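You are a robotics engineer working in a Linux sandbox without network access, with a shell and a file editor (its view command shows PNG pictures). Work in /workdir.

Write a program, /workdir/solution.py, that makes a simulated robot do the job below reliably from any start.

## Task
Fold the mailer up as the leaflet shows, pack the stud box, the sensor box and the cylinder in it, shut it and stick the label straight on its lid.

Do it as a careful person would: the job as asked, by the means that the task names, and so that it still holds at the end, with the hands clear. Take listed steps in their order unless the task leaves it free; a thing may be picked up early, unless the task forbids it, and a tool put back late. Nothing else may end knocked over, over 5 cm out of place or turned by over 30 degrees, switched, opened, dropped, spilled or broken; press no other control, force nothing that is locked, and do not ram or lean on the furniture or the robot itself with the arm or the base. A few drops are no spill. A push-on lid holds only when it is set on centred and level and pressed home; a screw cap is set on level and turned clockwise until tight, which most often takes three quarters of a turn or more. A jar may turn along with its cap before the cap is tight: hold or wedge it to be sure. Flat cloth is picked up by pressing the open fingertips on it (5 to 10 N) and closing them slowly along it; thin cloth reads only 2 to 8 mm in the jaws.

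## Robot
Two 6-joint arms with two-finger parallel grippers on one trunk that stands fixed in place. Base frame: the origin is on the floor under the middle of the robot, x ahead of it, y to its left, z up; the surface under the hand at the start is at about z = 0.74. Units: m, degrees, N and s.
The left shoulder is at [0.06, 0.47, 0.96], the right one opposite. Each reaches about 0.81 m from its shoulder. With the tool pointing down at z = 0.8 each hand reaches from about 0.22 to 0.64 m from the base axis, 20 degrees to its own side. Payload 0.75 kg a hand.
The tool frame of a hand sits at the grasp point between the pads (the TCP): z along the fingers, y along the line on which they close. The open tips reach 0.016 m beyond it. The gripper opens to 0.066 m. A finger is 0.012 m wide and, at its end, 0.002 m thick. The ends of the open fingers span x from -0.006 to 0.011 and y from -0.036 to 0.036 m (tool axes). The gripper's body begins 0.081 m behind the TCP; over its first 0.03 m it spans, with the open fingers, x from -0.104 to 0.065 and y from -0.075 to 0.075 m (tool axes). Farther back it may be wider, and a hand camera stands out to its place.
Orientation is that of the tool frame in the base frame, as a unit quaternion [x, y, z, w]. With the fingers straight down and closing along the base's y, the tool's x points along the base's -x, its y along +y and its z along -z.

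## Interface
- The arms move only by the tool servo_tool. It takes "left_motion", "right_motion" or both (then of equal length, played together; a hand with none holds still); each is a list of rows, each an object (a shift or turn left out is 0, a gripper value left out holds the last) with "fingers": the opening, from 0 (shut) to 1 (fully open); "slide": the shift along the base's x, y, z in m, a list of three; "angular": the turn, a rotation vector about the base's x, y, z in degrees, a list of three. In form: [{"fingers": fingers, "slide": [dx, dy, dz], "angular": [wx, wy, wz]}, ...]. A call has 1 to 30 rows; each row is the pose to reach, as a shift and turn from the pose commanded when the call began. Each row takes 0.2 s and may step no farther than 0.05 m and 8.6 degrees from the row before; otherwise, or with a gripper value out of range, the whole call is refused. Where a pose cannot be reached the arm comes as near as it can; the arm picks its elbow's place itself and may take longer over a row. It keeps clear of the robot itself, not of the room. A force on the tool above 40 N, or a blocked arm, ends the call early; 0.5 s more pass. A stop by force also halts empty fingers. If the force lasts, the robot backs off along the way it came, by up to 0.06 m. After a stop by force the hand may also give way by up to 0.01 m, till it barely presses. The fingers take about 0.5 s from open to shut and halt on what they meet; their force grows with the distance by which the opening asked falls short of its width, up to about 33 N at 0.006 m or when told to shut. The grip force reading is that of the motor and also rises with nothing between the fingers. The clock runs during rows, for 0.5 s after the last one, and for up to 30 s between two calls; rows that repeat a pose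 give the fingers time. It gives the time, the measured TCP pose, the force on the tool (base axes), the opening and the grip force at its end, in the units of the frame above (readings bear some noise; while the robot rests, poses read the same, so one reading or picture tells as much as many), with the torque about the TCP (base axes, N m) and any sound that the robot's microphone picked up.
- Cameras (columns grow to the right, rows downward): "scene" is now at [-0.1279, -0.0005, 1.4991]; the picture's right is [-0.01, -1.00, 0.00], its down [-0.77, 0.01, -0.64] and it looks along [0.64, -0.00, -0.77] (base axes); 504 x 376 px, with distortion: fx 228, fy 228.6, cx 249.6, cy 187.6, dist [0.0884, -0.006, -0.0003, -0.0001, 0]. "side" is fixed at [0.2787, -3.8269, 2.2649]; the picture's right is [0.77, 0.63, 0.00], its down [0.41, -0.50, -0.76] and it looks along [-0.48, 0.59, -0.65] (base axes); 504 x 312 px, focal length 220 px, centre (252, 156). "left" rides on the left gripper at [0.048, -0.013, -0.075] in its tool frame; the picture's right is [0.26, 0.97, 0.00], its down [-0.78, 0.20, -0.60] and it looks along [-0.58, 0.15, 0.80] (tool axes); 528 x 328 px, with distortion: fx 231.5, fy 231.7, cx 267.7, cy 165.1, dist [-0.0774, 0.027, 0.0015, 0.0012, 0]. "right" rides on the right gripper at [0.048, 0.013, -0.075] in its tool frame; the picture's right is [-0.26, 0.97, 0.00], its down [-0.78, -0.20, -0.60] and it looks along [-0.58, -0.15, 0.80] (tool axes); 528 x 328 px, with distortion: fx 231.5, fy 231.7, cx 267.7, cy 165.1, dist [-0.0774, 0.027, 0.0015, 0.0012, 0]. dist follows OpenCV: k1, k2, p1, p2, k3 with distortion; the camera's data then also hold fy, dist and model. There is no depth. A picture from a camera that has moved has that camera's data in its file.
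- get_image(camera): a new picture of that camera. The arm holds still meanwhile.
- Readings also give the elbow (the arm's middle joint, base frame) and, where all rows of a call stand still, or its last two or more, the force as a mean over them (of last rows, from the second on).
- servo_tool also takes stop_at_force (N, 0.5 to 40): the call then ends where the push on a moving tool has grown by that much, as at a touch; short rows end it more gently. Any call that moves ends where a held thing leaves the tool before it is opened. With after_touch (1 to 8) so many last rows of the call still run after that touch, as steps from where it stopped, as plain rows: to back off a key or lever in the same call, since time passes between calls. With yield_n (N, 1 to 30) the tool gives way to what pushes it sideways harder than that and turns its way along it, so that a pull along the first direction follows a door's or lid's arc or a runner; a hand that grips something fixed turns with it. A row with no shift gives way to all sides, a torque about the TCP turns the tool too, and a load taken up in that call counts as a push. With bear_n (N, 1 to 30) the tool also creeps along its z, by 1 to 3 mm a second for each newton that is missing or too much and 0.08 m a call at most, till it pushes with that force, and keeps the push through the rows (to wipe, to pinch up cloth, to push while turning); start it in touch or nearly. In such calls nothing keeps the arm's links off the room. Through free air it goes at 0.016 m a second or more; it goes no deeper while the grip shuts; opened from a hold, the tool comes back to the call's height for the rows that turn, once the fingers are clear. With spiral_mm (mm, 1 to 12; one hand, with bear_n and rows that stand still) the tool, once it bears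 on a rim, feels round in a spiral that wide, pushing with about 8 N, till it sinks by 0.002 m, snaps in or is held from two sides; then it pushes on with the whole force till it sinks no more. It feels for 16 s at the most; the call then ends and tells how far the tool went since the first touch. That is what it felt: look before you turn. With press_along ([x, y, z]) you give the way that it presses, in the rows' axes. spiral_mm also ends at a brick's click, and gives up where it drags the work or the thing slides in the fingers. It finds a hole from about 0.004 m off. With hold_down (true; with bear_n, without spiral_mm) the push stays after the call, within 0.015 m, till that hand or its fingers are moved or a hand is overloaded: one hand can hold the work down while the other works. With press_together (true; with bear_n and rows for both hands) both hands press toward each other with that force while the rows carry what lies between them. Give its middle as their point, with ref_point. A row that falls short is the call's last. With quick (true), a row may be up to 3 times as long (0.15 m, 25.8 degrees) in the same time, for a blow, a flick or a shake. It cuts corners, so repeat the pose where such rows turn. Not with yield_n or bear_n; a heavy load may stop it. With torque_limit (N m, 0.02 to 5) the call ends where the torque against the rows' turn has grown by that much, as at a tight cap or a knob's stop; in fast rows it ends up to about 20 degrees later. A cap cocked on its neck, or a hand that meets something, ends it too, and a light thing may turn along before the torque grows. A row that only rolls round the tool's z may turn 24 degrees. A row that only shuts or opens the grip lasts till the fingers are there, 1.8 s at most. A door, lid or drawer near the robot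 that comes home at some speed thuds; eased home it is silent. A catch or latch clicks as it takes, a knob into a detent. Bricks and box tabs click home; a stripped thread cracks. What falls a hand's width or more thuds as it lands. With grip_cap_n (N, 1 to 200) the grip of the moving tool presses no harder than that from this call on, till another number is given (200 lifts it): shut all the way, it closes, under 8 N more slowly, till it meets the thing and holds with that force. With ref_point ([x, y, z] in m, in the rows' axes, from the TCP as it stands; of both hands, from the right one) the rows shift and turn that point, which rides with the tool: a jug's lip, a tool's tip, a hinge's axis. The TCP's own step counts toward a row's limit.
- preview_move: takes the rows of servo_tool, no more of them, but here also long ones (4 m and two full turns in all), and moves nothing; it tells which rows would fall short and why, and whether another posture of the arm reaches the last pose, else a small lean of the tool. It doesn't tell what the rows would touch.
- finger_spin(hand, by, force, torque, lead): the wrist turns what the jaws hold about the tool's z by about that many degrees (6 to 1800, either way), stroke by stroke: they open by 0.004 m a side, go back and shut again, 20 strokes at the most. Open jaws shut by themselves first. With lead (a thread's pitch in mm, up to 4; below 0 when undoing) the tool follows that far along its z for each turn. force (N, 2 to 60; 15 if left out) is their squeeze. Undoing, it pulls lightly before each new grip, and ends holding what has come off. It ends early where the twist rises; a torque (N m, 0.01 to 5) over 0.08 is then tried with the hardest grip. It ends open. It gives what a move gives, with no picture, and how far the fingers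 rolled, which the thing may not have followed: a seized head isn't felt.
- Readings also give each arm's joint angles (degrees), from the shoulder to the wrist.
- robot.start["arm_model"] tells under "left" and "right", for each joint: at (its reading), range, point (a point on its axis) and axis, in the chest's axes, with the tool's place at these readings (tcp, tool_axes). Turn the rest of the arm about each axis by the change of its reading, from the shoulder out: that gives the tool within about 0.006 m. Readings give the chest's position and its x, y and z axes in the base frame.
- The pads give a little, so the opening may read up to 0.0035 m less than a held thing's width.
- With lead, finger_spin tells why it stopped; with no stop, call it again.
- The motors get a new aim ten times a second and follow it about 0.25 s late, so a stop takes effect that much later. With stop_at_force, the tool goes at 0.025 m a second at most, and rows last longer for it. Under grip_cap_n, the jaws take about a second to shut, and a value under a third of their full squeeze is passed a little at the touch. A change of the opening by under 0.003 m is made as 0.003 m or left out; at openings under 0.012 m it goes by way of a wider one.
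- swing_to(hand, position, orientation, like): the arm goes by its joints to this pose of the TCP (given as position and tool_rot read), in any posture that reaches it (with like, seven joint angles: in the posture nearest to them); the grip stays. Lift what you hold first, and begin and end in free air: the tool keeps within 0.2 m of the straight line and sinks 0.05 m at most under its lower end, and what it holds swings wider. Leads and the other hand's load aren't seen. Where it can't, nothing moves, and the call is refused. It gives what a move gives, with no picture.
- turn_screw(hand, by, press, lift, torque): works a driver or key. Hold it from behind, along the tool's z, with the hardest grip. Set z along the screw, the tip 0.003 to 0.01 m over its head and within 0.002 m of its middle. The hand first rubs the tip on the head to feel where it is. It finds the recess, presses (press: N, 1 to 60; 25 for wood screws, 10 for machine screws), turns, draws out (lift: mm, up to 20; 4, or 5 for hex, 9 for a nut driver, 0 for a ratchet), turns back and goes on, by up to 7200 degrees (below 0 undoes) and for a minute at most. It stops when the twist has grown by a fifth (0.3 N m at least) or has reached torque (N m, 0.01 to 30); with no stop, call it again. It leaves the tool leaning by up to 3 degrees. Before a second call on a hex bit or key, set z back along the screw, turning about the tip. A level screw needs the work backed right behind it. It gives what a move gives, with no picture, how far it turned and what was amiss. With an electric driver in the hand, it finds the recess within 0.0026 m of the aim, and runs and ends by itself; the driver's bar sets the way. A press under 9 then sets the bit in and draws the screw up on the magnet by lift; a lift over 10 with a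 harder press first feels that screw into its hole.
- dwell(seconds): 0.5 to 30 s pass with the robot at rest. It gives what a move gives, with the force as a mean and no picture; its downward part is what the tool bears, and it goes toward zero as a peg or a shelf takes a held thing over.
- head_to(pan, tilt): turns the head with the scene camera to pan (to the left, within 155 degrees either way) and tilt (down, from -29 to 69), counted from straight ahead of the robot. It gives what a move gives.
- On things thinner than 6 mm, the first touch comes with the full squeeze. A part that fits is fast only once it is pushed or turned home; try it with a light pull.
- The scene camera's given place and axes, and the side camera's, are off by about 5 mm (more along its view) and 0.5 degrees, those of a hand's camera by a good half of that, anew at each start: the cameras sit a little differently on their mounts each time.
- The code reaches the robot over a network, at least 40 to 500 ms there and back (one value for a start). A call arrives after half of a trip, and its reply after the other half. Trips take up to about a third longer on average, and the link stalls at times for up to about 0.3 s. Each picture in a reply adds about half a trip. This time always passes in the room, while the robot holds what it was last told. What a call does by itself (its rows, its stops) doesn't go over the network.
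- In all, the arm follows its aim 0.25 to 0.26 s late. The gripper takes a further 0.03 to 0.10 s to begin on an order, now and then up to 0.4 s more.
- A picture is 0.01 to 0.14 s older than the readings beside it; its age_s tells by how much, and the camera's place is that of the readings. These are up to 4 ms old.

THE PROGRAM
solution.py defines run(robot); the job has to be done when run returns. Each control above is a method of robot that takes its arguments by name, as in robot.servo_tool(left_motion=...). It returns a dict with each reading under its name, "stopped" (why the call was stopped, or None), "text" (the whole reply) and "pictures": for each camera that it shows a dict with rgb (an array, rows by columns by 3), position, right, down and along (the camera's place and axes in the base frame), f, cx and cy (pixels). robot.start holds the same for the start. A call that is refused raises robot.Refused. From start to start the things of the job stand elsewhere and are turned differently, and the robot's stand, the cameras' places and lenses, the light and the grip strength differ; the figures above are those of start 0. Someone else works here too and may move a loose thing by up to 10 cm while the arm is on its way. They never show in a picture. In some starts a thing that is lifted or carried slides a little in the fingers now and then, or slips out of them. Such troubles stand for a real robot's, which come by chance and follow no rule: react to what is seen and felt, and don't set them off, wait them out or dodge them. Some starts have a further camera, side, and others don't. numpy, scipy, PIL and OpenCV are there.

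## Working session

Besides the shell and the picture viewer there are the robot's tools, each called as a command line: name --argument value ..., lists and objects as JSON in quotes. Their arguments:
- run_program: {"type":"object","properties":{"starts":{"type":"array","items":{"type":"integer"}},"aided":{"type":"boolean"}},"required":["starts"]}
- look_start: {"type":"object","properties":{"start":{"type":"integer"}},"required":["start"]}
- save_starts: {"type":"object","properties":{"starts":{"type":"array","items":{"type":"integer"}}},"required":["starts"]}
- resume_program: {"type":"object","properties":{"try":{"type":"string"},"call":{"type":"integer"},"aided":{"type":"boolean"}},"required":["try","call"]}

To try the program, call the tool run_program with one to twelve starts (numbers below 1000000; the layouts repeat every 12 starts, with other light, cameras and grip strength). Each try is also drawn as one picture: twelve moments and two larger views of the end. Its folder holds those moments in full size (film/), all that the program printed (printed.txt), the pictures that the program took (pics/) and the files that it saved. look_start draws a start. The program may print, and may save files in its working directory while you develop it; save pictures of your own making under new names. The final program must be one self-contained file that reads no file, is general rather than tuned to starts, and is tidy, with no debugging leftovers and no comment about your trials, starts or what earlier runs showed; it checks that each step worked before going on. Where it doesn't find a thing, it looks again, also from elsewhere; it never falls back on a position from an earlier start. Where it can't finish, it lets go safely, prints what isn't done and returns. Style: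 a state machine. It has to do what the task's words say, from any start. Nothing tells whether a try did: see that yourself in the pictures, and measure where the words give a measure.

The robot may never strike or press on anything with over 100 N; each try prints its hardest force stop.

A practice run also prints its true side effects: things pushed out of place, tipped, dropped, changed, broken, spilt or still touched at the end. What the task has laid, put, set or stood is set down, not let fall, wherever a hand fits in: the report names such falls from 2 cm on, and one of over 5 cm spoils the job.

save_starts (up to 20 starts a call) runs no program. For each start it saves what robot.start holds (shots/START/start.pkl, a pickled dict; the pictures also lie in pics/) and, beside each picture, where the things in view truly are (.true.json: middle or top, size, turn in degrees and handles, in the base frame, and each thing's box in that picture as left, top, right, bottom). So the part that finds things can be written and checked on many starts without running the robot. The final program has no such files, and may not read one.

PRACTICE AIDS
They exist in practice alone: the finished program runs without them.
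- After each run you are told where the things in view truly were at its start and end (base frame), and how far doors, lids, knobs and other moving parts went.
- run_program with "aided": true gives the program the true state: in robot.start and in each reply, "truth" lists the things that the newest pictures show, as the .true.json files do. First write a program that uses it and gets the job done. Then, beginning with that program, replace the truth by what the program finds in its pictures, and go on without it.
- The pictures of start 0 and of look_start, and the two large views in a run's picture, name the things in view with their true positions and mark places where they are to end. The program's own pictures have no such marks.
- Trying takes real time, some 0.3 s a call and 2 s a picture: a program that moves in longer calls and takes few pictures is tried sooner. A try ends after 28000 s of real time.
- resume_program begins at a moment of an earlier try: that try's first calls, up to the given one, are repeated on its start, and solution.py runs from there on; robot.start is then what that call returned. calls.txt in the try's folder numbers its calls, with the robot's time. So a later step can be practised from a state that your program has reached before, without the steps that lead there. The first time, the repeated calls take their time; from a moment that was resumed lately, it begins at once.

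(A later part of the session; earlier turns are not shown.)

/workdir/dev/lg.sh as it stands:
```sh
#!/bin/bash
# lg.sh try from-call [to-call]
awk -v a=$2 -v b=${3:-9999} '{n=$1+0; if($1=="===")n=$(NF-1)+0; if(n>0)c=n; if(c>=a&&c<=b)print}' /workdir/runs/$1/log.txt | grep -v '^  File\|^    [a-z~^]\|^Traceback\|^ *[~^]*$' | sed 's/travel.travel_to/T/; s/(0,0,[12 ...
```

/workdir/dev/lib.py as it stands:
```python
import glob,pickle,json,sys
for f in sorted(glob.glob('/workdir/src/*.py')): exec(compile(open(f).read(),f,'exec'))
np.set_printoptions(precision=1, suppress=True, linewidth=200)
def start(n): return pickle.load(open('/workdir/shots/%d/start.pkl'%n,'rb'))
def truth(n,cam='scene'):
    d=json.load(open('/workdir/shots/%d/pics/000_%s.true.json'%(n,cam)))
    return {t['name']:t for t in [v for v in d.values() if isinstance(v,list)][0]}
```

```bash
cd /workdir; cat dev/c31.py; cat src/20_arm.py
```

```text
__name__='x'; exec(open('/workdir/dev/dry.py').read())
BOX={**ENDS,'back':90,'front':90,'lid':90,'flap':90,**{s+' '+p:90 for s in SIDES for p in('outer','top','inner','front ear','back ear','wing')}}
def options(hands,bench):
    blocks = bench.blocks(without=['label', 'lid', 'flap'])
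    robot = {name: blocks.pop(name) for name in ('deck', 'left base', 'right base')}
    goal, options = Thing(label_goal(bench.mailer.place)), []
    for grasp in [LabelGrasp(*g) for g in itertools.product(SIDES, range(40, 116, 5), (22, 30, 38), (1, -1))]:
        hand = Hand(hands, bench, bench.label, grasp.side)
        poses = [hand.pose(*s) for s in grasp.taking()]
        poses += [(p - [5 * MM, 0, 0], R) for p, R in poses[::-1]] + [hand.at(goal).pose(*s) for s in grasp.laying()[::2]]
        postures = list(itertools.takewhile(lambda q: q is not None, (hand.arm.reach(*pose) for pose in poses)))
        if len(postures) == len(poses) and all(q[4] > np.radians(12) and max(abs(q[[3, 5]])) < np.radians(160) for q in postures):
            taking = gaps(*hand.arm.spheres(postures[:3], 24 * MM), blocks).min() / MM
            laying = gaps(*hand.arm.spheres(postures[6:], 0), blocks)[:, 10:].min() / MM
            aside = gaps(*hand.arm.spheres(postures[6:], 0), robot).min() / MM
            if taking > 4 and laying > -2 and hands.allows(grasp.side,postures[:6]):
                options.append((min(taking, 9) + min(laying, 4) + min(aside + 6, 0) - abs(grasp.heading - 75) / 20 - grasp.pitch / 3
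                                - 3 * (grasp.side == 'left') + grasp.flip / 2, grasp.side[0],grasp.heading,grasp.pitch,grasp.flip,taking,laying,aside))
    return sorted(options,reverse=True)
import time
for n in range(12):
    for x in (.34,.38):
        job=make(n,np.random.default_rng(n),lambda j:Place(0,0,0)); job.folds.update(BOX); job.mailer.place=Place(x,.088,-3)
        t=time.time(); o=options(job.hands,job.bench)
        print(n,'(%.2f,%.2f,%.0f)'%LABELS[n],x,len(o),' | '.join('%.0f %s h%d p%d f%d T%.0f L%.0f A%.0f'%r for r in o[:3]))
print(time.time()-t)


# ---------------------------------------------------------------- arms

CAMERA_AT = {'left': np.array([48.0, -13.0, -75.0]) * MM, 'right': np.array([48.0, 13.0, -75.0]) * MM}
CAMERA_AXES = {'left': Rotation.from_matrix([[0.2555, -0.7753, -0.5776], [0.9668, 0.2052, 0.1521],
                                             [0.0, -0.5973, 0.802]]).as_matrix()}
CAMERA_AXES['right'] = np.diag([1, -1, 1]) @ CAMERA_AXES['left'] @ np.diag([-1, 1, 1])
JOINTS = [0, 1, 3, 4, 5, 6]
# Joint behaviour in radians; the terms "per lever" scale with the hand's lever arm about the joint.
STICTION = np.radians([0.18, 0.40, 0.42, 0.17, 0.25, 0.20])
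STICTION_PER_LEVER = np.radians([0, 1.4, 0, 0, 0, 0])
SAG_PER_LEVER = np.radians([0, 2.9, 1.1, 1.0, 1.0, 0])
FLEX_PER_LEVER = np.radians([0, 0.2, 1.7, 1.0, 0, 0])
STIFFNESS = np.array([134.0, 300.0, 400.0, 53.0, 110.0, 15.0])     # N m per radian
REVERSAL = np.radians([0.06, 0.08, 0.10, 0.15, 0.15, 0.2])
NO_CARGO = np.zeros((0, 4))


def hand_spheres(side, opening):
    """Spheres (x, y, z, radius in the tool frame) that cover a hand."""
    fingers = [(x, s * (opening / MM / 2 + y), z, r) for s in (1, -1) for x, y, z, r in
               ((3, 1, 11, 5), (2, 4, 0, 9), (0, 8, -20, 15), (-1, 13, -45, 24), (-4, 13, -66, 24))]
    rail = [(x, y, -90, 20) for x in (-17, 7) for y in (-62, -31, 0, 31, 62)]
    rest = [(44, -13 * SIGN[side], -86, 24), (-52, 0, -118, 32), (-88, 0, -118, 32),
            (0, 0, -125, 42), (0, 0, -165, 42), (0, 0, -205, 45)]
    return np.array(fingers + rail + rest) * MM


class Arm:
    """One arm: its kinematics, its calibration and what it was last told."""

    def __init__(self, start, side):
        model = start['arm_model'][side]
        chest = np.array(start['chest position'])
        self.side = side
        self.zero = np.radians(np.array(model['at'])[JOINTS])
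        self.limits = np.radians(np.array(model['range'])[JOINTS])
        self.points = np.array(model['point'])[JOINTS] + chest
        self.axes = unit(np.array(model['axis'])[JOINTS])
        self.tcp = np.array(model['tcp']) + chest
        self.tool = Rotation.from_matrix(np.array(model['tool_axes']).T).as_matrix()
        self.cal = np.zeros(15)               # joint offsets, camera shift, camera turn, base shift
        self.read(start)
        self.goal = self.q.copy()             # motor angles that are wanted
        self.slack = np.zeros(6)              # -1..1: the side on which each joint's friction is taken up
        self.load = np.zeros(3)               # the force that the fingertips are to bear on the work
        self.cargo = NO_CARGO                 # spheres that cover what the hand holds
        self.sent = self.aim(self.goal)

    def read(self, reply):
        side = self.side
        q = np.radians(np.array(reply[side + '_joint angles'])[JOINTS])
        self.q = self.solve(np.array(reply[side + '_position']),
                            Rotation.from_quat(reply[side + '_tool_rot']).as_matrix(), q, true=False)[0]
        self.width = reply[side + '_grip_width']
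        self.force = np.array(reply[side + '_contact_force'])

    def chain(self, q):
        """TCP position, tool axes and Jacobian of the ideal arm."""
        R, t, axes, points = np.eye(3), np.zeros(3), [], []
        for axis, point, turn in zip(self.axes, self.points, q - self.zero):
            axes.append(R @ axis)
            points.append(R @ point + t)
            step = spin(axis * turn)
            t = t + R @ (point - step @ point)
            R = R @ step
        p, axes = R @ self.tcp + t, np.array(axes)
        return p, R @ self.tool, np.vstack([np.cross(axes, p - np.array(points)).T, axes.T])

    def levers(self, q):
        _, R, J = self.chain(q)
        return -(J[:3] + np.cross(J[3:].T, -0.12 * R[:, 2]).T)[2]

    def pose(self, q=None, cal=None):
        """The true TCP pose at given motor angles (by default, where the arm is)."""
        q = self.q if q is None else q
        cal = self.cal if cal is None else cal
        p, R, _ = self.chain(q + cal[:6] - FLEX_PER_LEVER * self.levers(q))
        return p + cal[12:15], R

    def camera(self, q=None, cal=None):
        cal = self.cal if cal is None else cal
        p, R = self.pose(q, cal)
        return p + R @ (CAMERA_AT[self.side] + cal[6:9]), R @ CAMERA_AXES[self.side] @ spin(cal[9:12])

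    def tip(self, at=TIP):
        p, R = self.pose()
        return p + R @ at

    def solve(self, p, R, q, true=True):
        """Motor angles for a pose, and whether the arm can take them."""
        if true:
            p, q = p - self.cal[12:15], q + self.cal[:6]
        for _ in range(40):
            p0, R0, J = self.chain(q)
            error = np.r_[p - p0, unspin(R @ R0.T)]
            if np.abs(error).max() < 1e-5:
                break
            step = np.linalg.solve(J.T @ J + 1e-6 * np.eye(6), J.T @ error)
            q = q + step * min(1.0, 0.3 / np.abs(step).max())
        if true:
            q = q - self.cal[:6] + FLEX_PER_LEVER * self.levers(q - self.cal[:6])
        inside = np.all(q > self.limits[:, 0] + 0.05) and np.all(q < self.limits[:, 1] - 0.05)
        return q, bool(np.abs(error).max() < 1e-3 and inside and q[2] > np.radians(22))

    def natural(self, p, R):
        """A first guess of the motor angles for a pose: elbow up, forearm rolled as little as it can be."""
        wrist = p - 0.2 * R[:, 2] - self.points[1]
        heading = np.arctan2(wrist[1], wrist[0])
        q = np.array([heading * np.sign(self.axes[0][2]), 0.3, 1.7, 0.0, 0.0, 0.0])
        for _ in range(8):
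            at, axes, J = self.chain(q)
            J = J[:3, :3] + np.cross(J[3:, :3].T, -0.2 * axes[:, 2]).T
            q[:3] += np.clip(np.linalg.lstsq(J, wrist + self.points[1] - at + 0.2 * axes[:, 2], rcond=1e-3)[0], -0.4, 0.4)
        _, axes, J = self.chain(q)
        along, across = J[3:, 3], J[3:, 4]
        forward = along * np.sign(along @ axes[:, 2])
        bend = np.cross(forward, R[:, 2])
        q[3] = np.arctan2(np.cross(across, bend) @ along, across @ bend)
        q[4] = np.arctan2(np.linalg.norm(bend), forward @ R[:, 2])
        _, axes, J = self.chain(q)
        q[5] = np.arctan2(np.cross(axes[:, 0], R[:, 0]) @ J[3:, 5], axes[:, 0] @ R[:, 0])
        return q

    def reach(self, p, R):
        """Motor angles for a pose, in the natural posture; None if it is out of reach."""
        q, fine = self.solve(p, R, self.natural(p, R))
        return q if fine else None

    def stretch(self, tip, R, q):
        """Motor angles near q that put the fingertips on a point; if it must, the wrist leans toward the shoulder."""
        axis = np.cross(unit((tip - self.points[1]) * [1, 1, 0]), [0, 0, 1])
        for lean in np.arange(0, 22, 1.5):
            axes = spin(np.radians(lean) * axis) @ R
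            found, fine = self.solve(tip - axes @ TIP, axes, q)
            if fine:
                return found
        raise Trouble('the %s hand cannot reach %s' % (self.side, np.round(tip, 3)))

    def spheres(self, postures, opening):
        """For each posture the middles of the spheres that cover hand and forearm; and their radii."""
        R, t, joints = np.eye(3)[None], np.zeros((1, 3)), []
        for axis, point, turn in zip(self.axes, self.points, (np.atleast_2d(postures) + self.cal[:6] - self.zero).T):
            joints.append(R @ point + t)
            step = Rotation.from_rotvec(np.outer(turn, axis)).as_matrix()
            t, R = t + np.einsum('nij,nj->ni', R * np.ones_like(step), point - step @ point), R @ step
        hand = np.vstack([hand_spheres(self.side, opening), self.cargo])
        forearm = joints[4][:, None] + np.linspace(0.2, 1, 5)[:, None] * (joints[2] - joints[4])[:, None]
        middles = (R @ self.tcp + t)[:, None] + hand[:, :3] @ (R @ self.tool).transpose(0, 2, 1)
        return np.concatenate([middles, forearm], 1), np.r_[hand[:, 3], [0.04] * 5]

    def aim(self, q):
        """The pose to command so that the joints come to q against sag, friction and the load."""
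        levers = self.levers(q)
        _, R, J = self.chain(q)
        bend = (J[:3] + np.cross(J[3:].T, R @ TIP).T).T @ self.load / STIFFNESS
        friction = self.slack * (STICTION + STICTION_PER_LEVER * np.abs(levers))
        return self.chain(q - SAG_PER_LEVER * levers + friction + bend)[:2]

    def advance(self, q, load):
        """Takes q as the next goal and gives the pose to command for it."""
        self.slack = np.clip(self.slack + (q - self.goal) / REVERSAL, -1, 1)
        self.goal, self.load = q, load
        return self.aim(q)

    def rebase(self):
        """In free air: takes the measured angles as the ones that the present command leads to."""
        self.goal, self.load = self.q.copy(), np.zeros(3)
        self.sent = self.aim(self.q)

    def miss(self):
        """How far the fingertips are from their goal, as a vector."""
        p, R = self.pose(self.goal)
        return self.tip() - p - R @ TIP


class Hands:
    """Moves both arms along paths of true TCP poses."""

    def __init__(self, robot):
        self.robot = robot
        self.arms = {side: Arm(robot.start, side) for side in SIDES}
        self.reply = robot.start
        self.clicks = self.stops = 0

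    def __getitem__(self, side):
        return self.arms[side]

    def take(self, reply):
        self.reply = reply
        self.clicks += sum(line.count('click') for line in reply['text'].split('\n') if line.startswith('heard'))
        for arm in self.arms.values():
            arm.read(reply)

    def trace(self, paths, speed):
        """Motor angles, one set a row, along straight lines through each hand's poses; and the rows of each leg."""
        plans, counts = {side: [self.arms[side].goal] for side in paths}, []
        last = {side: self.arms[side].pose(self.arms[side].goal) for side in paths}
        for poses in zip(*paths.values()):
            legs = {side: (last[side][0] + last[side][1] @ TIP, p + R @ TIP, unspin(R @ last[side][1].T))
                    for side, (p, R) in zip(paths, poses)}
            counts.append(1 + int(max(max(np.linalg.norm(b - a) / (0.2 * speed), np.degrees(np.linalg.norm(turn)) / 5.5)
                                      for a, b, turn in legs.values())))
            for side, (a, b, turn) in legs.items():
                for f in np.arange(1, counts[-1] + 1) / counts[-1]:
                    plans[side].append(self.arms[side].stretch(a + (b - a) * f, spin(turn * f) @ last[side][1], plans[side][-1]))
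            last = dict(zip(paths, poses))
        return {side: plan[1:] for side, plan in plans.items()}, counts

    def play(self, plans, fingers=None, loads=None, **options):
        """Moves through motor angles. For each hand, fingers and loads give a value, or values in turn."""
        fingers, loads = fingers or {}, loads or {}
        count = max(map(len, plans.values()))
        aims = [{} for _ in range(count)]
        for side, plan in plans.items():
            arm = self.arms[side]
            marks = np.vstack([arm.load, loads.get(side, arm.load)])
            widths = np.atleast_1d(fingers.get(side, np.nan))
            for i, aim in enumerate(aims):
                force = np.array([np.interp((i + 1) / count, np.linspace(0, 1, len(marks)), m) for m in marks.T])
                aim[side] = (*arm.advance(plan[-(-(i + 1) * len(plan) // count) - 1], force), widths[min(i, len(widths) - 1)])
        aims.append(aims[-1])
        self.stops = 0
        while aims:
            aims = aims[self.send(aims, **options):]

    def send(self, aims, carrying=False, stride=0.045, **options):
        """Sends as many aims (pose and opening, by hand) as fit into one call. Gives the number that are done."""
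        first = last = {side: self.arms[side].sent for side in aims[0]}
        call, source = {side + '_motion': [] for side in first}, []
        for i, aim in enumerate(aims):
            ways = {s: (aim[s][0] - last[s][0], unspin(aim[s][1] @ last[s][1].T)) for s in aim}
            parts = 1 + min(29, int(max(max(np.linalg.norm(shift) / stride, np.linalg.norm(turn) / 0.14)
                                        for shift, turn in ways.values())))
            if len(source) + parts > 30:
                break
            for side, (shift, turn) in ways.items():
                for f in np.arange(1, parts + 1) / parts:
                    row = {'slide': (last[side][0] + f * shift - first[side][0]).tolist(),
                           'angular': np.degrees(unspin(spin(f * turn) @ last[side][1] @ first[side][1].T)).tolist()}
                    if np.isfinite(aim[side][2]):
                        row['fingers'] = float(np.clip(aim[side][2] / FULL_OPENING, 0, 1))
                    call[side + '_motion'].append(row)
                self.arms[side].sent = aim[side][:2]
            source, last = source + [i] * parts, aim
        self.take(self.robot.servo_tool(**call, **options))
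        stopped = self.reply['stopped'] or 'out of reach' * ('approached as far' in self.reply['text'])
        if not stopped:
            return source[-1] + 1
        wanted = {side: copy.copy(arm) for side, arm in self.arms.items()}
        for side in SIDES if self.reply['stopped'] else first:
            self.arms[side].slack = np.zeros(6)
            self.arms[side].rebase()
        row = re.search(r'row (\d+)', stopped)
        jolted = any(side + ' hand' in stopped for side in SIDES if side not in first)
        self.stops += 1
        if row and self.stops < 5 and (jolted or 'left the tool' in stopped and not carrying):
            for side, arm in self.arms.items():
                arm.goal, arm.load, arm.slack = wanted[side].goal, wanted[side].load, wanted[side].slack
                for aim in aims:
                    aim.setdefault(side, (*wanted[side].sent, np.nan))
            return min(source[min(int(row[1]), len(source)) - 1], len(aims) - 1)
        raise Trouble('a move was cut short (%s)' % stopped)

    def settle(self, sides, within=1.2 * MM, tries=3):
        """In free air: corrects the arms till their fingertips are on their goals."""
        goals = {side: self.arms[side].goal for side in sides}
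        for attempt in range(tries + 1):
            off = {side: [goals[side]] for side in sides if np.linalg.norm(self.arms[side].miss()) > within}
            for side in sides:
                self.arms[side].rebase()
            if not off or attempt == tries:
                break
            self.play(off)

    def allows(self, side, postures):
        """Whether the robot would let an arm go through these postures."""
        arm = self.arms[side]
        aims = [arm.aim(q) for q in [*np.linspace(arm.goal, postures[0], 7)[1:-1], *postures]]
        rows = [{'slide': (p - arm.sent[0]).tolist(), 'angular': np.degrees(unspin(R @ arm.sent[1].T)).tolist()} for p, R in aims]
        short = re.search(r'fall short: row ([\d, ]+)', self.robot.preview_move(**{side + '_motion': rows})['text'])
        return not short or max(map(int, re.findall(r'\d+', short[1]))) <= len(rows) - len(postures)

    def dwell(self, seconds):
        self.take(self.robot.dwell(seconds=seconds))
```

```bash
cd /workdir; cat src/27_bench.py; cat src/50_hand.py
```

```text
# ---------------------------------------------------------------- what stands on the bench, and ways round it

ITEMS = {'stud box': (85, 50, 18), 'sensor box': (95, 40, 16), 'cylinder': (80, 32, 16)}     # sizes in mm
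LABEL = (76, 100)                             # along and across the feeder
FEEDER_HEIGHT = 75
FEEDER = ((-14.3, 103.7), (-60, 60), (-FEEDER_HEIGHT, 0))     # its extent from the middle of the label that it offers
SURROUNDINGS = {'deck': ((-300, 160), (-900, 900), (0, 185)), 'bench': ((-300, 1200), (-900, 900), (-300, 0)),
                'left base': ((0, 180), (380, 560), (0, 170)), 'right base': ((0, 180), (-560, -380), (0, 170)),
                'wall': ((0, 1200), (635, 900), (0, 900)), 'leaflet': ((675, 1200), (-500, 150), (0, 280)),
                'leaflet foot': ((620, 1200), (-500, 150), (0, 12)), 'clutter': ((370, 1200), (-900, -505), (0, 60))}


def stances(name):
    """The length, width and height of an item that lies flat, and of one that stands on its edge."""
    length, width, height = ITEMS[name]
    return (length, width, height), (length, height, width)


class Thing:
    def __init__(self, place=None):
        self.place = place


def block(place, extent, R=np.eye(3), t=np.zeros(3)):
    """The middle, axes and half sizes of a block, from its extent in a frame on a thing."""
    low, high = np.array(extent, float).T
    return place.world(R @ (low + high) / 2 + t), place.R @ R, (high - low) / 2 * MM


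class Bench:
    """Where the things are believed to be."""

    def __init__(self):
        self.mailer, self.label = Thing(), Thing()
        self.items = {name: Thing() for name in ITEMS}
        self.feeder = None
        self.folds = {name: 0.0 for name in PANELS}
        self.locked = set()                   # folds that cannot change any more

    def blocks(self, without=()):
        blocks = {name: block(Place(0, 0, 0), extent) for name, extent in SURROUNDINGS.items()}
        if self.feeder:
            blocks['feeder'] = block(self.feeder, FEEDER)
        if self.label.place:
            blocks['label'] = block(self.label.place, ((-38, 38), (-50, 50), (-1, 1)))
        for name, (length, width, height) in ITEMS.items():
            if self.items[name].place:
                blocks[name] = block(self.items[name].place, ((-length / 2, length / 2), (-width / 2, width / 2), (0, height)))
        if self.mailer.place:
            for name, frame in panel_frames(self.folds).items():
                outline = np.array(PANELS[name][3])
                blocks[name] = block(self.mailer.place, [*zip(outline.min(0), outline.max(0)), (0, CARD)], *frame)
        return {name: b for name, b in blocks.items() if name not in without}


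def gaps(middles, radii, blocks):
    """The gaps between spheres and blocks, with the blocks along the last axis."""
    centres, axes, halves = map(np.array, zip(*blocks.values()))
    beyond = np.abs(np.einsum('...bi,bij->...bj', middles[..., None, :] - centres, axes)) - halves
    return np.linalg.norm(np.maximum(beyond, 0), axis=-1) + np.minimum(beyond.max(-1), 0) - radii[:, None]


class Router:
    """Finds ways for one arm through free air."""

    def __init__(self, hands, side, blocks, opening):
        self.arm, self.blocks, self.opening = hands[side], blocks, opening
        other = hands['left' if side == 'right' else 'right']
        self.other = other.spheres(other.q, other.width)

    def room(self, postures):
        """For each posture the least gap to each block, and last to the other arm."""
        middles, radii = self.arm.spheres(postures, self.opening)
        apart = np.linalg.norm(middles[:, :, None] - self.other[0][0], axis=-1) - radii[:, None] - self.other[1]
        return np.c_[gaps(middles, radii, self.blocks).min(1), apart.min((1, 2)) - 5 * MM]

    @staticmethod
    def leg(a, b):
        n = int(max(np.abs(b - a) / np.radians([3.5, 3.5, 5, 7, 7, 8]))) + 1
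        return a + (b - a) * (np.arange(1, n + 1) / n)[:, None]

    def detours(self, q):
        """Postures near q with the hand drawn back, raised or moved to its own side."""
        p, R = self.arm.pose(q)
        found = [q]
        for back, up, out in itertools.product((0, 0.06), (0, 0.06, 0.14), (0, 0.07, 0.15)):
            if back or up or out:
                via, fine = self.arm.solve(p - back * R[:, 2] + [0, out * SIGN[self.arm.side], up], R, q)
                found += [via] * fine
        return found

    def route(self, start, goal, margin=20 * MM):
        """Rows of motor angles from one posture to another; near the ends, what room they have will do."""
        ends = self.room([start, goal])
        anchors = self.arm.spheres([start, goal], self.opening)[0]

        def free(a, b):
            rows = np.vstack([self.leg(a, (a + b) / 2), self.leg((a + b) / 2, b)])
            away = np.linalg.norm(self.arm.spheres(rows, self.opening)[0][:, None] - anchors, axis=-1).max(-1)
            need = np.minimum((ends + 0.12 * away[..., None]).min(1) - 3 * MM, margin)
            return bool(np.all(self.room(rows) >= need))

        if free(start, goal):
            return list(self.leg(start, goal))
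        firsts = [q for q in self.detours(start) if free(start, q)]
        lasts = [q for q in self.detours(goal) if free(q, goal)]
        rest = self.arm.reach(*rest_pose(self.arm.side))
        ways = [(start, a, b, goal) for a in firsts for b in lasts] + [(start, a, rest, b, goal) for a in firsts for b in lasts]
        for way in sorted(ways, key=lambda w: np.abs(np.diff(w, axis=0) * [2, 2, 2, 1, 1, 0.5]).max(1).sum()):
            if all(free(a, b) for a, b in zip(way[1:-2], way[2:-1])):
                return [q for a, b in zip(way, way[1:]) if a is not b for q in self.leg(a, b)]
        raise Trouble('the %s hand finds no free way' % self.arm.side)


def rest_pose(side):
    R = attitude(-20 * SIGN[side])
    return np.array([0.27, 0.43 * SIGN[side], 0.98]) - R @ TIP, R


# ---------------------------------------------------------------- hands at a thing

NO_LOAD = np.zeros(3)
OUTWARD = np.array([0.0, 1.0])
MIRROR = {side: np.diag([1.0, SIGN[side], 1.0]) for side in SIDES}


def pad(axes, toward, opening):
    """The tip of the pad, in the tool frame, of the finger that lies toward a direction."""
    return TIP + [0, np.sign(axes[:, 1] @ np.r_[toward, 0][:3]) * opening * MM / 2, 0]


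class Hand:
    """One hand, or both alike, moved in the frame of a thing: in mm, mirrored so that Y points to the hand's side."""

    def __init__(self, hands, bench, thing, *sides):
        self.hands, self.bench, self.thing, self.sides = hands, bench, thing, sides
        self.side, self.arm = sides[0], hands[sides[0]]

    def at(self, thing):
        return Hand(self.hands, self.bench, thing, *self.sides)

    def pose(self, point, axes, at=TIP, side=None):
        m = MIRROR[side or self.side]
        return self.thing.place.pose(m @ point, m @ axes @ m, m @ at)

    def where(self, at=TIP):
        m = MIRROR[self.side]
        return m @ self.thing.place.local(self.arm.tip(m @ at))

    def axes(self):
        m = MIRROR[self.side]
        return m @ self.thing.place.R.T @ self.arm.pose(self.arm.goal)[1] @ m

    def opening(self):
        return min(self.hands[side].width for side in self.sides) / MM

    def lag(self):
        """How far (mm) the fingertips are from where they are meant to be."""
        return np.linalg.norm(self.arm.miss()) / MM

    def play(self, plans, openings=None, load=None, **options):
        fingers = None if openings is None else dict.fromkeys(plans, np.asarray(openings) * MM)
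        loads = None if load is None else {s: np.asarray(load, float) @ MIRROR[s] @ self.thing.place.R.T for s in plans}
        self.hands.play(plans, fingers, loads, **options)

    def stay(self, rows, **options):
        self.play({side: [self.hands[side].goal] * rows for side in self.sides}, **options)

    def trace(self, steps, at, speed):
        return self.hands.trace({s: [self.pose(step[0], step[1], at, s) for step in steps] for s in self.sides}, speed * MM)

    def go(self, *steps, at=TIP, opening=None, speed=120, **options):
        """Moves the tool's point `at` through (point, tool axes) steps, bearing a load or loads in turn."""
        self.play(self.trace(steps, at, speed)[0], opening, **options)

    def sweep(self, *steps, speed=60, **options):
        """Moves through (point, tool axes, opening) steps, with the fingers keeping pace."""
        plans, counts = self.trace(steps, TIP, speed)
        openings = np.interp(np.arange(1, sum(counts) + 1), np.cumsum([0] + counts), [self.opening()] + [s[2] for s in steps])
        self.play(plans, openings, **options)

    def shift(self, *shifts, opening=None, speed=120, **options):
        """Moves through shifts from where the hand is meant to be, without turning."""
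        paths = {}
        for side in self.sides:
            p, R = self.hands[side].pose(self.hands[side].goal)
            paths[side] = [(p + self.thing.place.R @ MIRROR[side] @ shift * MM, R) for shift in shifts]
        self.play(self.hands.trace(paths, speed * MM)[0], opening, **options)

    def back_off(self, distance, **options):
        self.shift(-distance * self.axes()[:, 2], **options)

    def travel(self, point, axes, opening=None, at=TIP, **options):
        """Goes through free air, round whatever is in the way."""
        for side in self.sides:
            self.travel_to(side, self.pose(point, axes, at, side), opening, **options)

    def travel_to(self, side, pose, opening=None, **options):
        arm = self.hands[side]
        goal = arm.stretch(pose[0] + pose[1] @ TIP, pose[1], arm.natural(*pose))
        router = Router(self.hands, side, self.bench.blocks(), max(arm.width, (opening or 0) * MM))
        self.play({side: router.route(arm.goal, goal)}, opening, **options)
        if np.linalg.norm(arm.miss()) > 7 * MM:
            self.hands.settle([side], 3 * MM)

    def grip(self, opening, cap=200, rows=0):
        """Sets the opening: at once, or little by little over so many rows."""
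        self.stay(max(rows, 3), openings=np.linspace(self.opening(), opening, rows + 1)[1:] if rows else opening, grip_cap_n=cap)

    def settle(self):
        self.hands.settle(self.sides)

    def press(self, load):
        """From a pose that just touches: bears on the work with a force, without sliding."""
        self.stay(3, load=load)

    def relax(self):
        """Takes the load off where the hand is."""
        self.play({side: [self.hands[side].q.copy()] for side in self.sides}, load=NO_LOAD)

    def pin(self, x, y, axes, opening, load=(0, 0, -10)):
        """Pins the card to the bench with the fingertips."""
        self.go(([x, y, 30], axes), ([x, y, 12], axes), opening=opening)
        self.settle()
        self.go(([x, y, CARD + 1], axes), speed=30)
        self.press(load)

    def let_go(self, *shifts):
        self.relax()
        self.shift([0, 0, 8], *shifts)

    def lift_edge(self, edge, outward, axes, opening, steps, loads):
        """Slides a fingertip along the bench against an edge of the card, and carries that edge through the steps.

        The pull of the bench is eased off slowly, so that the finger is hard against the edge before it rises.
        Gives the shift by which the edge lay from where it was expected."""
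        edge, out, at = np.r_[edge, 0], np.r_[outward, 0], pad(axes, outward, opening)
        self.travel(edge + 6 * out + [0, 0, 50], axes, opening, at)
        self.go((edge + 6 * out + [0, 0, 9], axes), at=at)
        self.settle()
        self.go((edge + 6 * out, axes), at=at, speed=20, load=[NO_LOAD, [0, 0, -3]])
        self.go((edge - out, axes), at=at, speed=12, load=[*loads[0][:2], -3])
        self.go(steps[0], at=at, load=loads[0], stride=1.2 * MM)
        found = out * np.clip((self.where(at) - steps[0][0]) @ out, -4, 4)
        self.go(*[(point + found, axes) for point, axes in steps[1:]], at=at, speed=50, load=loads[1:])
        return found
```

```bash
cd /workdir; ls runs/099_start158; sed -n 78,104p runs/099_start158/calls.txt | cut -c1-260; cat dev/dry.py
```

```text
calls.txt
ck_0000.pkl
ck_0029.pkl
ck_0054.pkl
ck_0074.pkl
ck_0112.pkl
ck_0149.pkl
ck_0186.pkl
ck_0223.pkl
ck_0260.pkl
ck_0294.pkl
film
film.png
log.txt
pics
printed.txt
see_0003.pkl
see_0028.pkl
see_0029.pkl
see_0035.pkl
see_0038.pkl
see_0042.pkl
see_0054.pkl
see_0057.pkl
see_0062.pkl
see_0074.pkl
see_0078.pkl
see_0080.pkl
see_0112.pkl
see_0118.pkl
see_0149.pkl
see_0155.pkl
see_0186.pkl
see_0192.pkl
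see_0223.pkl
see_0229.pkl
see_0260.pkl
see_0266.pkl
solution.py
78 166.4 s get_image
79 168.5 s servo_tool
80 168.7 s get_image
81 170.7 s servo_tool
82 171.7 s preview_move
83 171.9 s preview_move
84 172.1 s preview_move
85 172.3 s preview_move
86 172.5 s preview_move
87 172.8 s preview_move
88 173.0 s preview_move
89 173.2 s preview_move
90 173.4 s preview_move
91 173.6 s preview_move
92 173.8 s preview_move
93 174.1 s preview_move
94 174.3 s preview_move
95 174.5 s preview_move
96 174.7 s preview_move
97 174.9 s preview_move
98 175.1 s preview_move
99 175.3 s preview_move
100 175.5 s preview_move
101 175.7 s preview_move
102 176.8 s servo_tool
103 178.3 s servo_tool
104 179.9 s servo_tool
"""dry run of the states: reach, deck and hand-hand gaps, with no robot"""
exec(open('/workdir/dev/lib.py').read())
import traceback,collections
class R:
    def __init__(s,n): s.start=start(n)
class Eyes:
    def __init__(s,h,b): s.h,s.b=h,b
    def shoot(s,n): return None
    def calibrate(s,v): pass
    def see_mailer(s,c): pass
    def posed(s,p): pass
    def find_blank(s,v): t=CTX['truth']['mailer']; return Place(*t['centre'][:2],t['yaw']+90)
    def find_label(s,v,around=None,reach=0,*a): return None if reach==8 else around or Place(*LABELS[CTX['n']%12],.075)
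    def find_held_label(s,v,a,g): return a
    def find_label_close(s,v,a): return a
    def find_held(s,*a): return 0,0
    def find_item(s,n,v,around=None,reach=(8,8)):
        if reach[0]<200: return None if reach[1]==72 else around
        t=next(truth(k,c)[n] for k in range(CTX['n']%12,32,12) for c in('scene','left','right') if n in truth(k,c)); return Place(*t['centre'][:2],wrap(t['yaw'],180))
MAILER.refine=lambda f,p,*a:p
R.Refused=KeyboardInterrupt
WARN=collections.defaultdict(list); CTX={}
def who(): return '.'.join([f.name for f in traceback.extract_stack()[:-2] if f.name not in('play','stay','<lambda>','go','move','shift','trace','sweep','travel','travel_to')][-2:])
def width():
    for f in traceback.walk_stack(None):
        if f[0].f_code.co_name=='gripped_size': return ITEMS[f[0].f_locals['name']][1]*MM
        if f[0].f_code.co_name=='take_label': return 0.0005
    return .005
def fplay(self,plans,fingers=None,loads=None,**o):
    b=CTX['job'].bench; B=b.blocks(['bench','label',*PANELS,*ITEMS]); n=max(map(len,plans.values())); S={}
    for h in SIDES:
        a=self[h]; plan=np.array(plans.get(h,[a.q])); plan=plan[(np.arange(n)*len(plan))//n]
        if fingers and h in fingers: a.width=max(np.atleast_1d(fingers[h])[-1],width())
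        S[h]=a.spheres(plan,a.width)
        if h in plans:
            g=gaps(*S[h],B).min((0,1))
            for k,x in zip(B,g):
                if x<.006: WARN[(who(),h,k)].append(x*1000)
            m=np.degrees(np.minimum(plan-a.limits[:,0],a.limits[:,1]-plan).min(0)); 
            if m.min()<8: WARN[(who(),h,'joint%d'%m.argmin())].append(m.min())
            if np.degrees(plan[:,2].min())<30: WARN[(who(),h,'elbow')].append(np.degrees(plan[:,2].min()))
            if np.degrees(np.abs(plan[:,4]).min())<10: WARN[(who(),h,'wrist0')].append(np.degrees(np.abs(plan[:,4]).min()))
            a.q=a.goal=plan[-1].copy()
    g=(np.linalg.norm(S['left'][0][:,:,None]-S['right'][0][:,None],axis=-1)-S['left'][1][:,None]-S['right'][1]).min()
    if g<.012: WARN[(who(),'both','gap')].append(g*1000)
    self.clicks+=1; CTX['t']+=.2*n+1
def fallows(self,side,qs):
    P=Place(0,0,0); return gaps(*self[side].spheres(np.array(qs)-self[side].cal[:6],.026),dict(a=block(P,((-300,142),(-900,900),(0,160))),b=block(P,((0,168),(-550,-390),(0,160))))).min()>0
Hands.allows=fallows; Hands.play=fplay; Hands.dwell=lambda s,t:None
def make(n,rng,at):
    job=Job(R(n)); CTX.update(job=job,t=0,n=n,truth=truth(n))
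    for h in SIDES:
        a=job.hands[h]; a.cal[:6]=np.radians(rng.uniform(-1,1,6)*[1,1,1,4,4,4]); a.q=a.goal=a.reach(*rest_pose(h))
    job.bench.feeder=job.bench.label.place=Place(*LABELS[n%12],.075)
    job.mailer.place=at(job).shifted(*rng.uniform(-1,1,3)*[.008,.016,4]); return job
def lab(n):
    for k in range(n,32,12):
        for c in('scene','right'):
            t=truth(k,c).get('label')
            if t: return (*t['centre'][:2],wrap(t['yaw']+90))
LABELS=[lab(n) for n in range(12)]
def dry(states,at,folds={},N=24,pre=None):
    WARN.clear(); fails=collections.Counter()
    for i in range(N):
        job=make(i%12,np.random.default_rng(i),at); job.folds.update(folds)
        if pre: pre(job,i)
        try:
            for s in states: getattr(job,s)()
        except Trouble as e:
            fails[(' '.join('%s:%d'%(f.name,f.lineno) for f in traceback.extract_tb(e.__traceback__)[1:4]),str(e)[:28])]+=1
    print(states,'t=%.0f'%CTX['t'])
    for k,v in fails.items(): print('  FAIL',v,k)
    for k,v in WARN.items(): print('  ',*k,'n=%d min %.0f'%(len(v),min(v)))
ENDS=dict(back=72,lid=-48,front=78)
if __name__=='__main__':
    A=sys.argv[1:]
    if 'b' in A: dry(['back_wall'],lambda j:j.station(.315,.06))
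    if 'f' in A: dry(['front_wall'],lambda j:j.station(.405,.06),dict(back=72,lid=-48))
    if 's' in A: dry(['right_ears','left_side','left_lock','right_side','right_lock'],lambda j:j.station(.405,.06),ENDS)
    BOX={**ENDS,'back':90,'front':90,**{s+' '+p:90 for s in SIDES for p in('outer','top','inner','front ear','back ear')}}
    if 'c' in A: dry(['flap','wings','shut','label'],lambda j:Place(.355,.08,0),BOX)
    if 'all' in A:
        Hands.settle=lambda *a,**k:None
        for n in map(int,A[1:]):
            job=make(n,np.random.default_rng(n),lambda j:Place(0,0,0)); job.mailer.place=None; state='survey'; P=[]
            while state!='done': P.append(state); state=job.step(state)
            print(n,len(P),'t=%.0f'%CTX['t'])
        for k,v in WARN.items():
            if min(v)<0: print('  ',*k,'n=%d min %.0f'%(len(v),min(v)))
```

```bash
cd /workdir; cat src/75_label.py; W=200 dev/lg.sh 099_start157 495 530; grep -n "TROUBLE" -A1 runs/099_start1*/log.txt | cut -c1-220 | grep -v 158
```

```text
# ---------------------------------------------------------------- the label

LID_TOP = 66.0                                # height of the shut lid in mm
LABEL_GOAL = (0, -20)                         # where the leaflet shows the label's middle on the shut mailer
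LABEL_GRIP = np.array([-28, 37, 0.0])         # where the fingertips take it, on the part that overhangs the feeder
DABBING = attitude(-90, 0, 20)


class LabelGrasp:
    """A way to take the label from the hand's own side, with one finger over it and one under it."""

    def __init__(self, side, heading, pitch, flip):
        self.side, self.heading, self.pitch, self.flip = side, heading, pitch, flip
        self.point = LABEL_GRIP.copy()

    def step(self, height, pitch=None, back=0):
        """Point and tool axes in the label's frame."""
        along = rot('z', -self.heading) @ rot('y', self.pitch if pitch is None else pitch) @ [1, 0, 0]
        return self.point + [0, 0, height] - back * along, pointing(along, self.flip * np.cross(along, [0, 0, 1]))

    def taking(self):
        return [self.step(2, back=42), self.step(3), self.step(60)]

    def laying(self):
        return [self.step(height, pitch, back) for height, pitch, back in
                ((80, 10, 0), (45, 8, -4), (32, 8, -4), (22, 10, -2), (13, 14, 0), (5, 24, 0), (16, 24, 27), (55, 24, 75))]


def label_goal(mailer):
    return Place(*mailer.world([*LABEL_GOAL, 0])[:2], mailer.angle, mailer.rise + LID_TOP * MM)


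def choose_label_grasp(hands, bench):
    """The roomiest way to take the label that also lets it be laid on the lid, or None."""
    blocks = bench.blocks(without=['label', 'lid', 'flap'])
    robot = {name: blocks.pop(name) for name in ('deck', 'left base', 'right base')}
    goal, options = Thing(label_goal(bench.mailer.place)), []
    for grasp in [LabelGrasp(*g) for g in itertools.product(SIDES, range(40, 116, 5), (22, 30, 38), (1, -1))]:
        hand = Hand(hands, bench, bench.label, grasp.side)
        poses = [hand.pose(*s) for s in grasp.taking()]
        poses += [(p - [5 * MM, 0, 0], R) for p, R in poses[::-1]] + [hand.at(goal).pose(*s) for s in grasp.laying()[::2]]
        postures = list(itertools.takewhile(lambda q: q is not None, (hand.arm.reach(*pose) for pose in poses)))
        if len(postures) == len(poses) and all(q[4] > np.radians(12) and max(abs(q[[3, 5]])) < np.radians(160) for q in postures):
            taking = gaps(*hand.arm.spheres(postures[:3], 24 * MM), blocks).min() / MM
            laying = gaps(*hand.arm.spheres(postures[6:], 0), blocks)[:, 10:].min() / MM
            if taking > 4 and laying > -2 and gaps(*hand.arm.spheres(postures[6:], 0), robot).min() > 6 * MM:
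                options.append((min(taking, 9) + min(laying, 4) - abs(grasp.heading - 75) / 20 - grasp.pitch / 3
                                - 3 * (grasp.side == 'left') + grasp.flip / 2, grasp, postures[:6]))
    options.sort(key=lambda option: -option[0])
    return next((grasp for _, grasp, postures in options if hands.allows(grasp.side, postures)), None)


def dab(hand, y):
    """Presses the label down with both fingertips, one near each long edge."""
    hand.go(([0, y, 14], DABBING))
    hand.settle()
    hand.go(([0, y, 2], DABBING), speed=30)
    hand.press([0, 0, -5])


def slide_box(hand, way):
    """Draws the shut box along the bench, with both fingertips on its lid."""
    way = MIRROR[hand.side] @ way
    hand.travel([0, 20, 50], DABBING, 50)
    dab(hand, 0)
    hand.shift(way, speed=40, load=[3.5 * unit(way) + [0, 0, -7]] * 6)
    hand.let_go([0, 0, 50])
495 step.pack m(-1,-0,1,a-0,t0)  | l(6,50,97)e(2,-2,2)f(-4,5,-0)w39
  held (95, 40, 16) [-1.3 -1.3]
497 step.pack m(-1,-0,1,a-0,t0)  | l(8,51,35)e(3,-1,1)f(0,-0,1)w39
499 step.pack m(1,1,1,a-1,t0) li=-47 | l(11,52,16)e(0,-0,2)f(-5,5,2)w39
500 release_item.grip m(1,-0,1,a-1,t0)  | l(13,51,17)e(2,-1,2)f(-2,2,4)w47
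501 release_item.back_off m(1,-0,1,a-1,t0)  | l(11,32,101)e(-0,-1,4)f(0,2,-4)w47
  item 502 sensor box 1 (0.3608, 0.1320, 0.0) true(0,-2,8,a-0.0,t0)
=== pack call 502 t=939
   [503] every row is in reach
504 T m(1,-0,1,a-1,t0)  | l(-144,294,85)e(0,-0,3)f(1,-1,2)w66
  item 505 cylinder 1 (0.2077, 0.3752, -55.2) true(2,1,8,a-0.8,t0)
   [506] left hand out of reach, approached as far as the arm can: row 3 (row 3: the arm would meet the robot's body; short by 0.005 m and 0.0 degrees)
506 pack.take_item m(1,-0,1,a-1,t0)  | l(-142,296,43)e(-0,0,-0)f(1,-0,3)w47 r(20,-236,159)e(-2,-1,9)f(0,1,-1)w66
TROUBLE pack: a move was cut short (out of reach)
step:2411 pack:2198 take_item:2014 go:1145 play:1135 played:2553 play:323 send:361
507 attempt.relax m(1,-0,1,a-1,t0)  | r(19,-236,161)e(-0,-1,2)f(4,3,-2)w66
508 attempt.grip m(1,-0,1,a-1,t0)  | r(19,-236,161)e(-1,-1,2)f(3,2,-1)w66
509 attempt.back_off m(1,-0,1,a-1,t0)  | r(18,-276,218)e(-1,0,3)f(-0,1,-3)w66
510 attempt.relax m(1,-0,1,a-1,t0)  | l(-147,299,37)e(-4,3,-4)f(1,-1,2)w47
511 attempt.grip m(1,-0,1,a-1,t0)  | l(-147,300,37)e(-4,3,-4)f(2,-2,2)w66
512 attempt.back_off m(1,-0,1,a-1,t0)  | l(-121,284,101)e(-5,4,-3)f(-1,-0,-3)w66
513 T m(1,-0,1,a-1,t0)  | l(16,240,145)e(-5,5,-5)f(-0,0,-3)w66
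515 T m(1,-0,1,a-1,t0)  | r(19,-237,152)e(-0,-2,2)f(0,-1,2)w66
518 SEE (0.3544, 0.0799, -0.6) fr:88 ba:89 li:-47 fl:-3 Lw:1 Rw:1 ; m(-1,-1,1,a-0,t0)  | 
=== pack call 518 t=961
   [520] every row is in reach
521 T m(-1,-1,1,a-0,t0)  | l(-143,284,83)e(-0,-0,1)f(1,-0,1)w66
  item 522 cylinder 1 (0.2078, 0.3748, -55.3) true(1,1,8,a-0.7,t0)
523 pack.take_item m(-1,-1,1,a-0,t0)  | l(-142,283,35)e(0,-1,1)f(1,-1,3)w47
  item 525 cylinder 1 (0.2079, 0.3754, -55.2) true(2,0,8,a-0.8,t0)
526 pack.take_item m(-1,-1,1,a-0,t0)  | l(-142,285,8)e(1,1,1)f(-3,2,2)w47
527 gripped_size.grip m(-1,-1,1,a-0,t0)  | l(-139,283,6)e(3,-1,-0)f(-1,-1,5)w33
528 gripped_size.grip m(-1,-1,1,a-0,t0)  | l(-139,283,6)e(3,-1,-0)f(-0,-0,5)w33
529 pack.set_aside !l:left base -6 m(-1,-1,1,a-0,t0)  | l(-142,284,34)e(1,-0,-0)f(3,-2,-5)w32
530 set_aside.set_down m(-1,-1,1,a-0,t0)  | l(-50,310,16)e(1,0,0)f(-3,1,1)w32
runs/099_start157/log.txt:388:TROUBLE pack: a move was cut short (out of reach)
runs/099_start157/log.txt-389-step:2411 pack:2198 take_item:2014 go:1145 play:1135 played:2553 play:323 send:361
--
--
--
--
--
--
--
--
runs/099_start162/log.txt:474:TROUBLE lay label: a move was cut short (out of reach)
runs/099_start162/log.txt-475-step:2411 lay_label:2327 go:1145 play:1135 played:2553 play:323 send:361
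```

```bash
cd /workdir; W=220 dev/lg.sh 099_start162 606 660; python3 dev/st1.py 099 | tail -30
```

```text
607 step.take_label   | r(171,-460,86)e(-1,1,-6)f(7,-1,-3)w26
609 step.take_label   | r(164,-438,79)e(-0,-1,1)f(8,-2,-3)w26
610 take_label.grip   | r(163,-437,84)e(-2,0,7)f(-4,-2,4)w0
611 take_label.grip   | r(162,-436,85)e(-2,1,7)f(-3,-2,5)w0
612 step.take_label   | r(162,-436,87)e(-2,1,0)f(2,-0,-3)w0
613 step.take_label   | r(164,-436,135)e(0,1,0)f(-0,-0,-2)w0
  label 614 ['right'] None None
=== lay label call 614 t=1263
615 T   | r(-28,-60,146)e(0,-3,0)f(3,3,-4)w0
619 T   | l(30,235,150)e(-1,1,-0)f(-4,0,-0)w66
622 SEE (0.3456, 0.0800, 2.4)  ;   | 
  heldlabel 624 (0.0075, 0.0028, -0.5) (0.3468, 0.0601, 2.5) true(5,2,63,a1.5,t24)
625 step.lay_label   | r(-34,-57,111)e(1,-1,1)f(-2,-3,3)w0
   [626] right hand out of reach, approached as far as the arm can: row 3 (row 3: the arm would meet the robot's body; short by 0.007 m and 0.0 degrees)
626 step.lay_label   | l(32,235,150)e(2,1,0)f(-2,1,-0)w66 r(-34,-56,103)e(0,0,-0)f(-1,-2,3)w0
TROUBLE lay label: a move was cut short (out of reach)
step:2411 lay_label:2327 go:1145 play:1135 played:2553 play:323 send:361
627 attempt.relax   | l(34,237,151)e(2,1,1)f(3,0,-2)w66
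628 attempt.grip   | l(34,237,151)e(2,2,1)f(2,-1,-2)w66
629 attempt.back_off   | l(33,276,208)e(0,0,-0)f(-0,0,-3)w66
=== move box call 629 t=1286
630 step.move_box   | r(-37,-205,144)e(-3,2,-9)f(2,2,-4)w0
631 T   | l(2,20,116)e(1,0,-0)f(-3,3,1)w50
632 slide_box.dab   | l(0,-1,80)e(0,-1,0)f(-3,3,1)w50
633 slide_box.dab   | l(-1,1,68)e(-1,1,-0)f(2,0,3)w50
634 dab.press   | l(-1,1,67)e(-1,1,-1)f(1,-1,8)w50
635 move_box.slide_box   | l(41,1,67)e(2,2,-1)f(-6,4,6)w49
636 let_go.relax   | l(41,1,67)e(0,0,-0)f(1,-3,7)w49
637 slide_box.let_go   | l(42,2,116)e(1,1,-0)f(-0,1,-3)w50
638 T   | l(29,235,147)e(-0,1,-3)f(5,-2,-1)w66
641 SEE (0.3855, 0.0819, -1.1) li:89 ; m(3,4,1,a0,t0)  | 
=== lay label call 641 t=1306
642 T m(3,4,1,a0,t0)  | r(-29,-56,140)e(-1,1,-6)f(-2,-4,1)w0
645 T m(3,4,1,a0,t0)  | l(14,236,148)e(-1,1,-2)f(0,-1,-1)w66
648 SEE (0.3866, 0.0828, -1.1)  ;   | 
  heldlabel 650 (0.0089, 0.0019, -0.8) (0.3851, 0.0619, -1.1) true(5,1,64,a1.1,t24)
651 step.lay_label   | r(-35,-56,114)e(0,-0,4)f(-2,-3,4)w0
653 step.lay_label   | r(-35,-59,73)e(2,1,2)f(-0,-3,-1)w0
654 T   | l(-0,11,114)e(-0,1,-2)f(-3,3,0)w50
655 lay_label.dab   | l(0,1,80)e(0,1,1)f(-3,5,2)w50
657 lay_label.dab   | l(1,0,68)e(1,0,0)f(-0,0,6)w50
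658 dab.press   | l(1,0,68)e(1,0,0)f(-3,1,8)w50
659 lay_label.grip   | r(-35,-58,75)e(1,2,4)f(0,0,-2)w6
660 step.lay_label   | r(-43,-85,89)e(-0,-2,-4)f(1,3,-4)w6
098_150 R li(0,27) cl(98,66,3) cr(22,13) ra(49,29) ro(96,45) sq(73,108) z16 f(-6,-9,20) t81;  c2@1 
098_155 R li(0,28) cl(98,64,2) cr(23,14) ra(50,31) ro(96,46) sq(76,96) z10 f(-2,-2,9) t83;  c2@1 
099_157 R li(0,28) cl(99,64,2) cr(24,14) ra(49,30) ro(96,46) sq(70,110) None c2@0 
093_133 R li(0,28) cl(99,64,3) cr(23,13) ra(57,31) ro(97,44) sq(70,110) z24 f(-8,-12,31) t80;  c2@1 
093_139 R li(0,24) cl(99,65,2) cr(21,13) ra(49,29) ro(97,40) sq(71,109) z24 f(-8,-17,25) t80;  c2@1 
099_162 R li(0,29) cl(98,64,4) cr(24,16) ra(59,34) ro(97,48) sq(69,106) None c2@0 
099_164 R li(1,31) cl(100,64,2) cr(22,14) ra(58,34) ro(97,48) sq(70,110) None c2@0 
092_129 R li(1,30) cl(99,65,2) cr(23,14) ra(57,31) ro(98,50) sq(73,107) z27 f(-10,-12,30) t78;  c2@1 
093_138 R li(3,24) cl(98,64,2) cr(24,13) ra(50,27) ro(98,41) sq(71,109) z13 f(-7,-14,16) t81;  c2@1 
098_147 R li(2,24) cl(99,64,2) cr(26,12) ra(55,29) ro(98,44) sq(71,109) z27 f(-10,-16,28) t80;  c2@1 
098_154 R li(0,30) cl(100,65,3) cr(21,14) ra(61,33) ro(98,46) sq(71,109) z24 f(-7,-14,27) t80;  c2@1 
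099_156 R li(0,26) cl(99,63,2) cr(22,13) ra(53,29) ro(98,43) sq(71,109) None c2@0 
099_163 R li(0,26) cl(99,66,2) cr(20,13) ra(56,30) ro(98,44) sq(71,110) None c2@0 
099_165 R li(0,27) cl(101,63,2) cr(19,15) ra(49,30) ro(98,44) sq(72,101) None c2@0 
092_121 R li(1,27) cl(100,64,2) cr(25,14) ra(59,29) ro(99,45) sq(70,110) z9 f(2,3,11) t85;  c2@1 
092_123 R li(14,10) cl(97,67,4) cr(23,5) ra(61,14) ro(99,40) sq(76,94) z12 f(-1,-3,10) t71; z9 f(-2,-6,8) t82;  c2@3 
092_125 R li(3,23) cl(99,63,2) cr(23,14) ra(54,29) ro(99,42) sq(74,106) z6 f(2,2,8) t84;  c2@1 
092_130 R li(17,6) cl(99,62,2) cr(28,-1) ra(74,7) ro(99,47) sq(70,110) z21 f(-4,-10,21) t80;  c2@1 
092_131 R li(17,8) cl(100,62,2) cr(24,5) ra(70,14) ro(99,45) sq(75,97) z7 f(1,4,8) t83;  c2@1 
093_132 R li(6,20) cl(99,68,3) cr(24,12) ra(51,26) ro(99,40) sq(71,109) z15 f(-2,-8,15) t80;  c2@1 
093_134 R li(2,25) cl(99,65,2) cr(22,13) ra(53,29) ro(99,43) sq(70,110) z23 f(-4,-4,21) t80;  c2@1 
093_141 R li(12,12) cl(100,60,3) cr(23,8) ra(63,18) ro(99,42) sq(73,107) z7 f(0,1,10) t85;  c2@1 
093_142 R li(16,7) cl(98,64,3) cr(26,5) ra(69,13) ro(99,50) sq(75,97) z5 f(2,3,10) t83;  c2@1 
093_143 R li(3,23) cl(98,64,2) cr(21,14) ra(54,29) ro(99,42) sq(73,107) z8 f(-2,-2,8) t84;  c2@1 
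098_145 R li(15,10) cl(100,65,2) cr(28,-1) ra(74,8) ro(99,41) sq(70,110) z21 f(-6,-14,23) t80;  c2@1 
098_153 R li(0,26) cl(99,65,2) cr(21,14) ra(54,30) ro(99,42) sq(71,109) z8 f(1,4,10) t85;  c2@1 
099_160 R li(8,16) cl(99,68,2) cr(24,8) ra(64,23) ro(99,43) sq(79,90) z2 f(2,8,12) t71;  c2@2 
099_166 R li(15,9) cl(98,64,2) cr(27,2) ra(69,11) ro(99,42) sq(71,109) None c2@0 
099_167 R li(6,21) cl(99,63,2) cr(23,12) ra(59,26) ro(99,43) sq(70,110) None c2@0 
099_161 R li(17,9) cl(100,64,2) cr(25,-2) ra(62,8) ro(100,36) sq(72,109) None c2@0 
```

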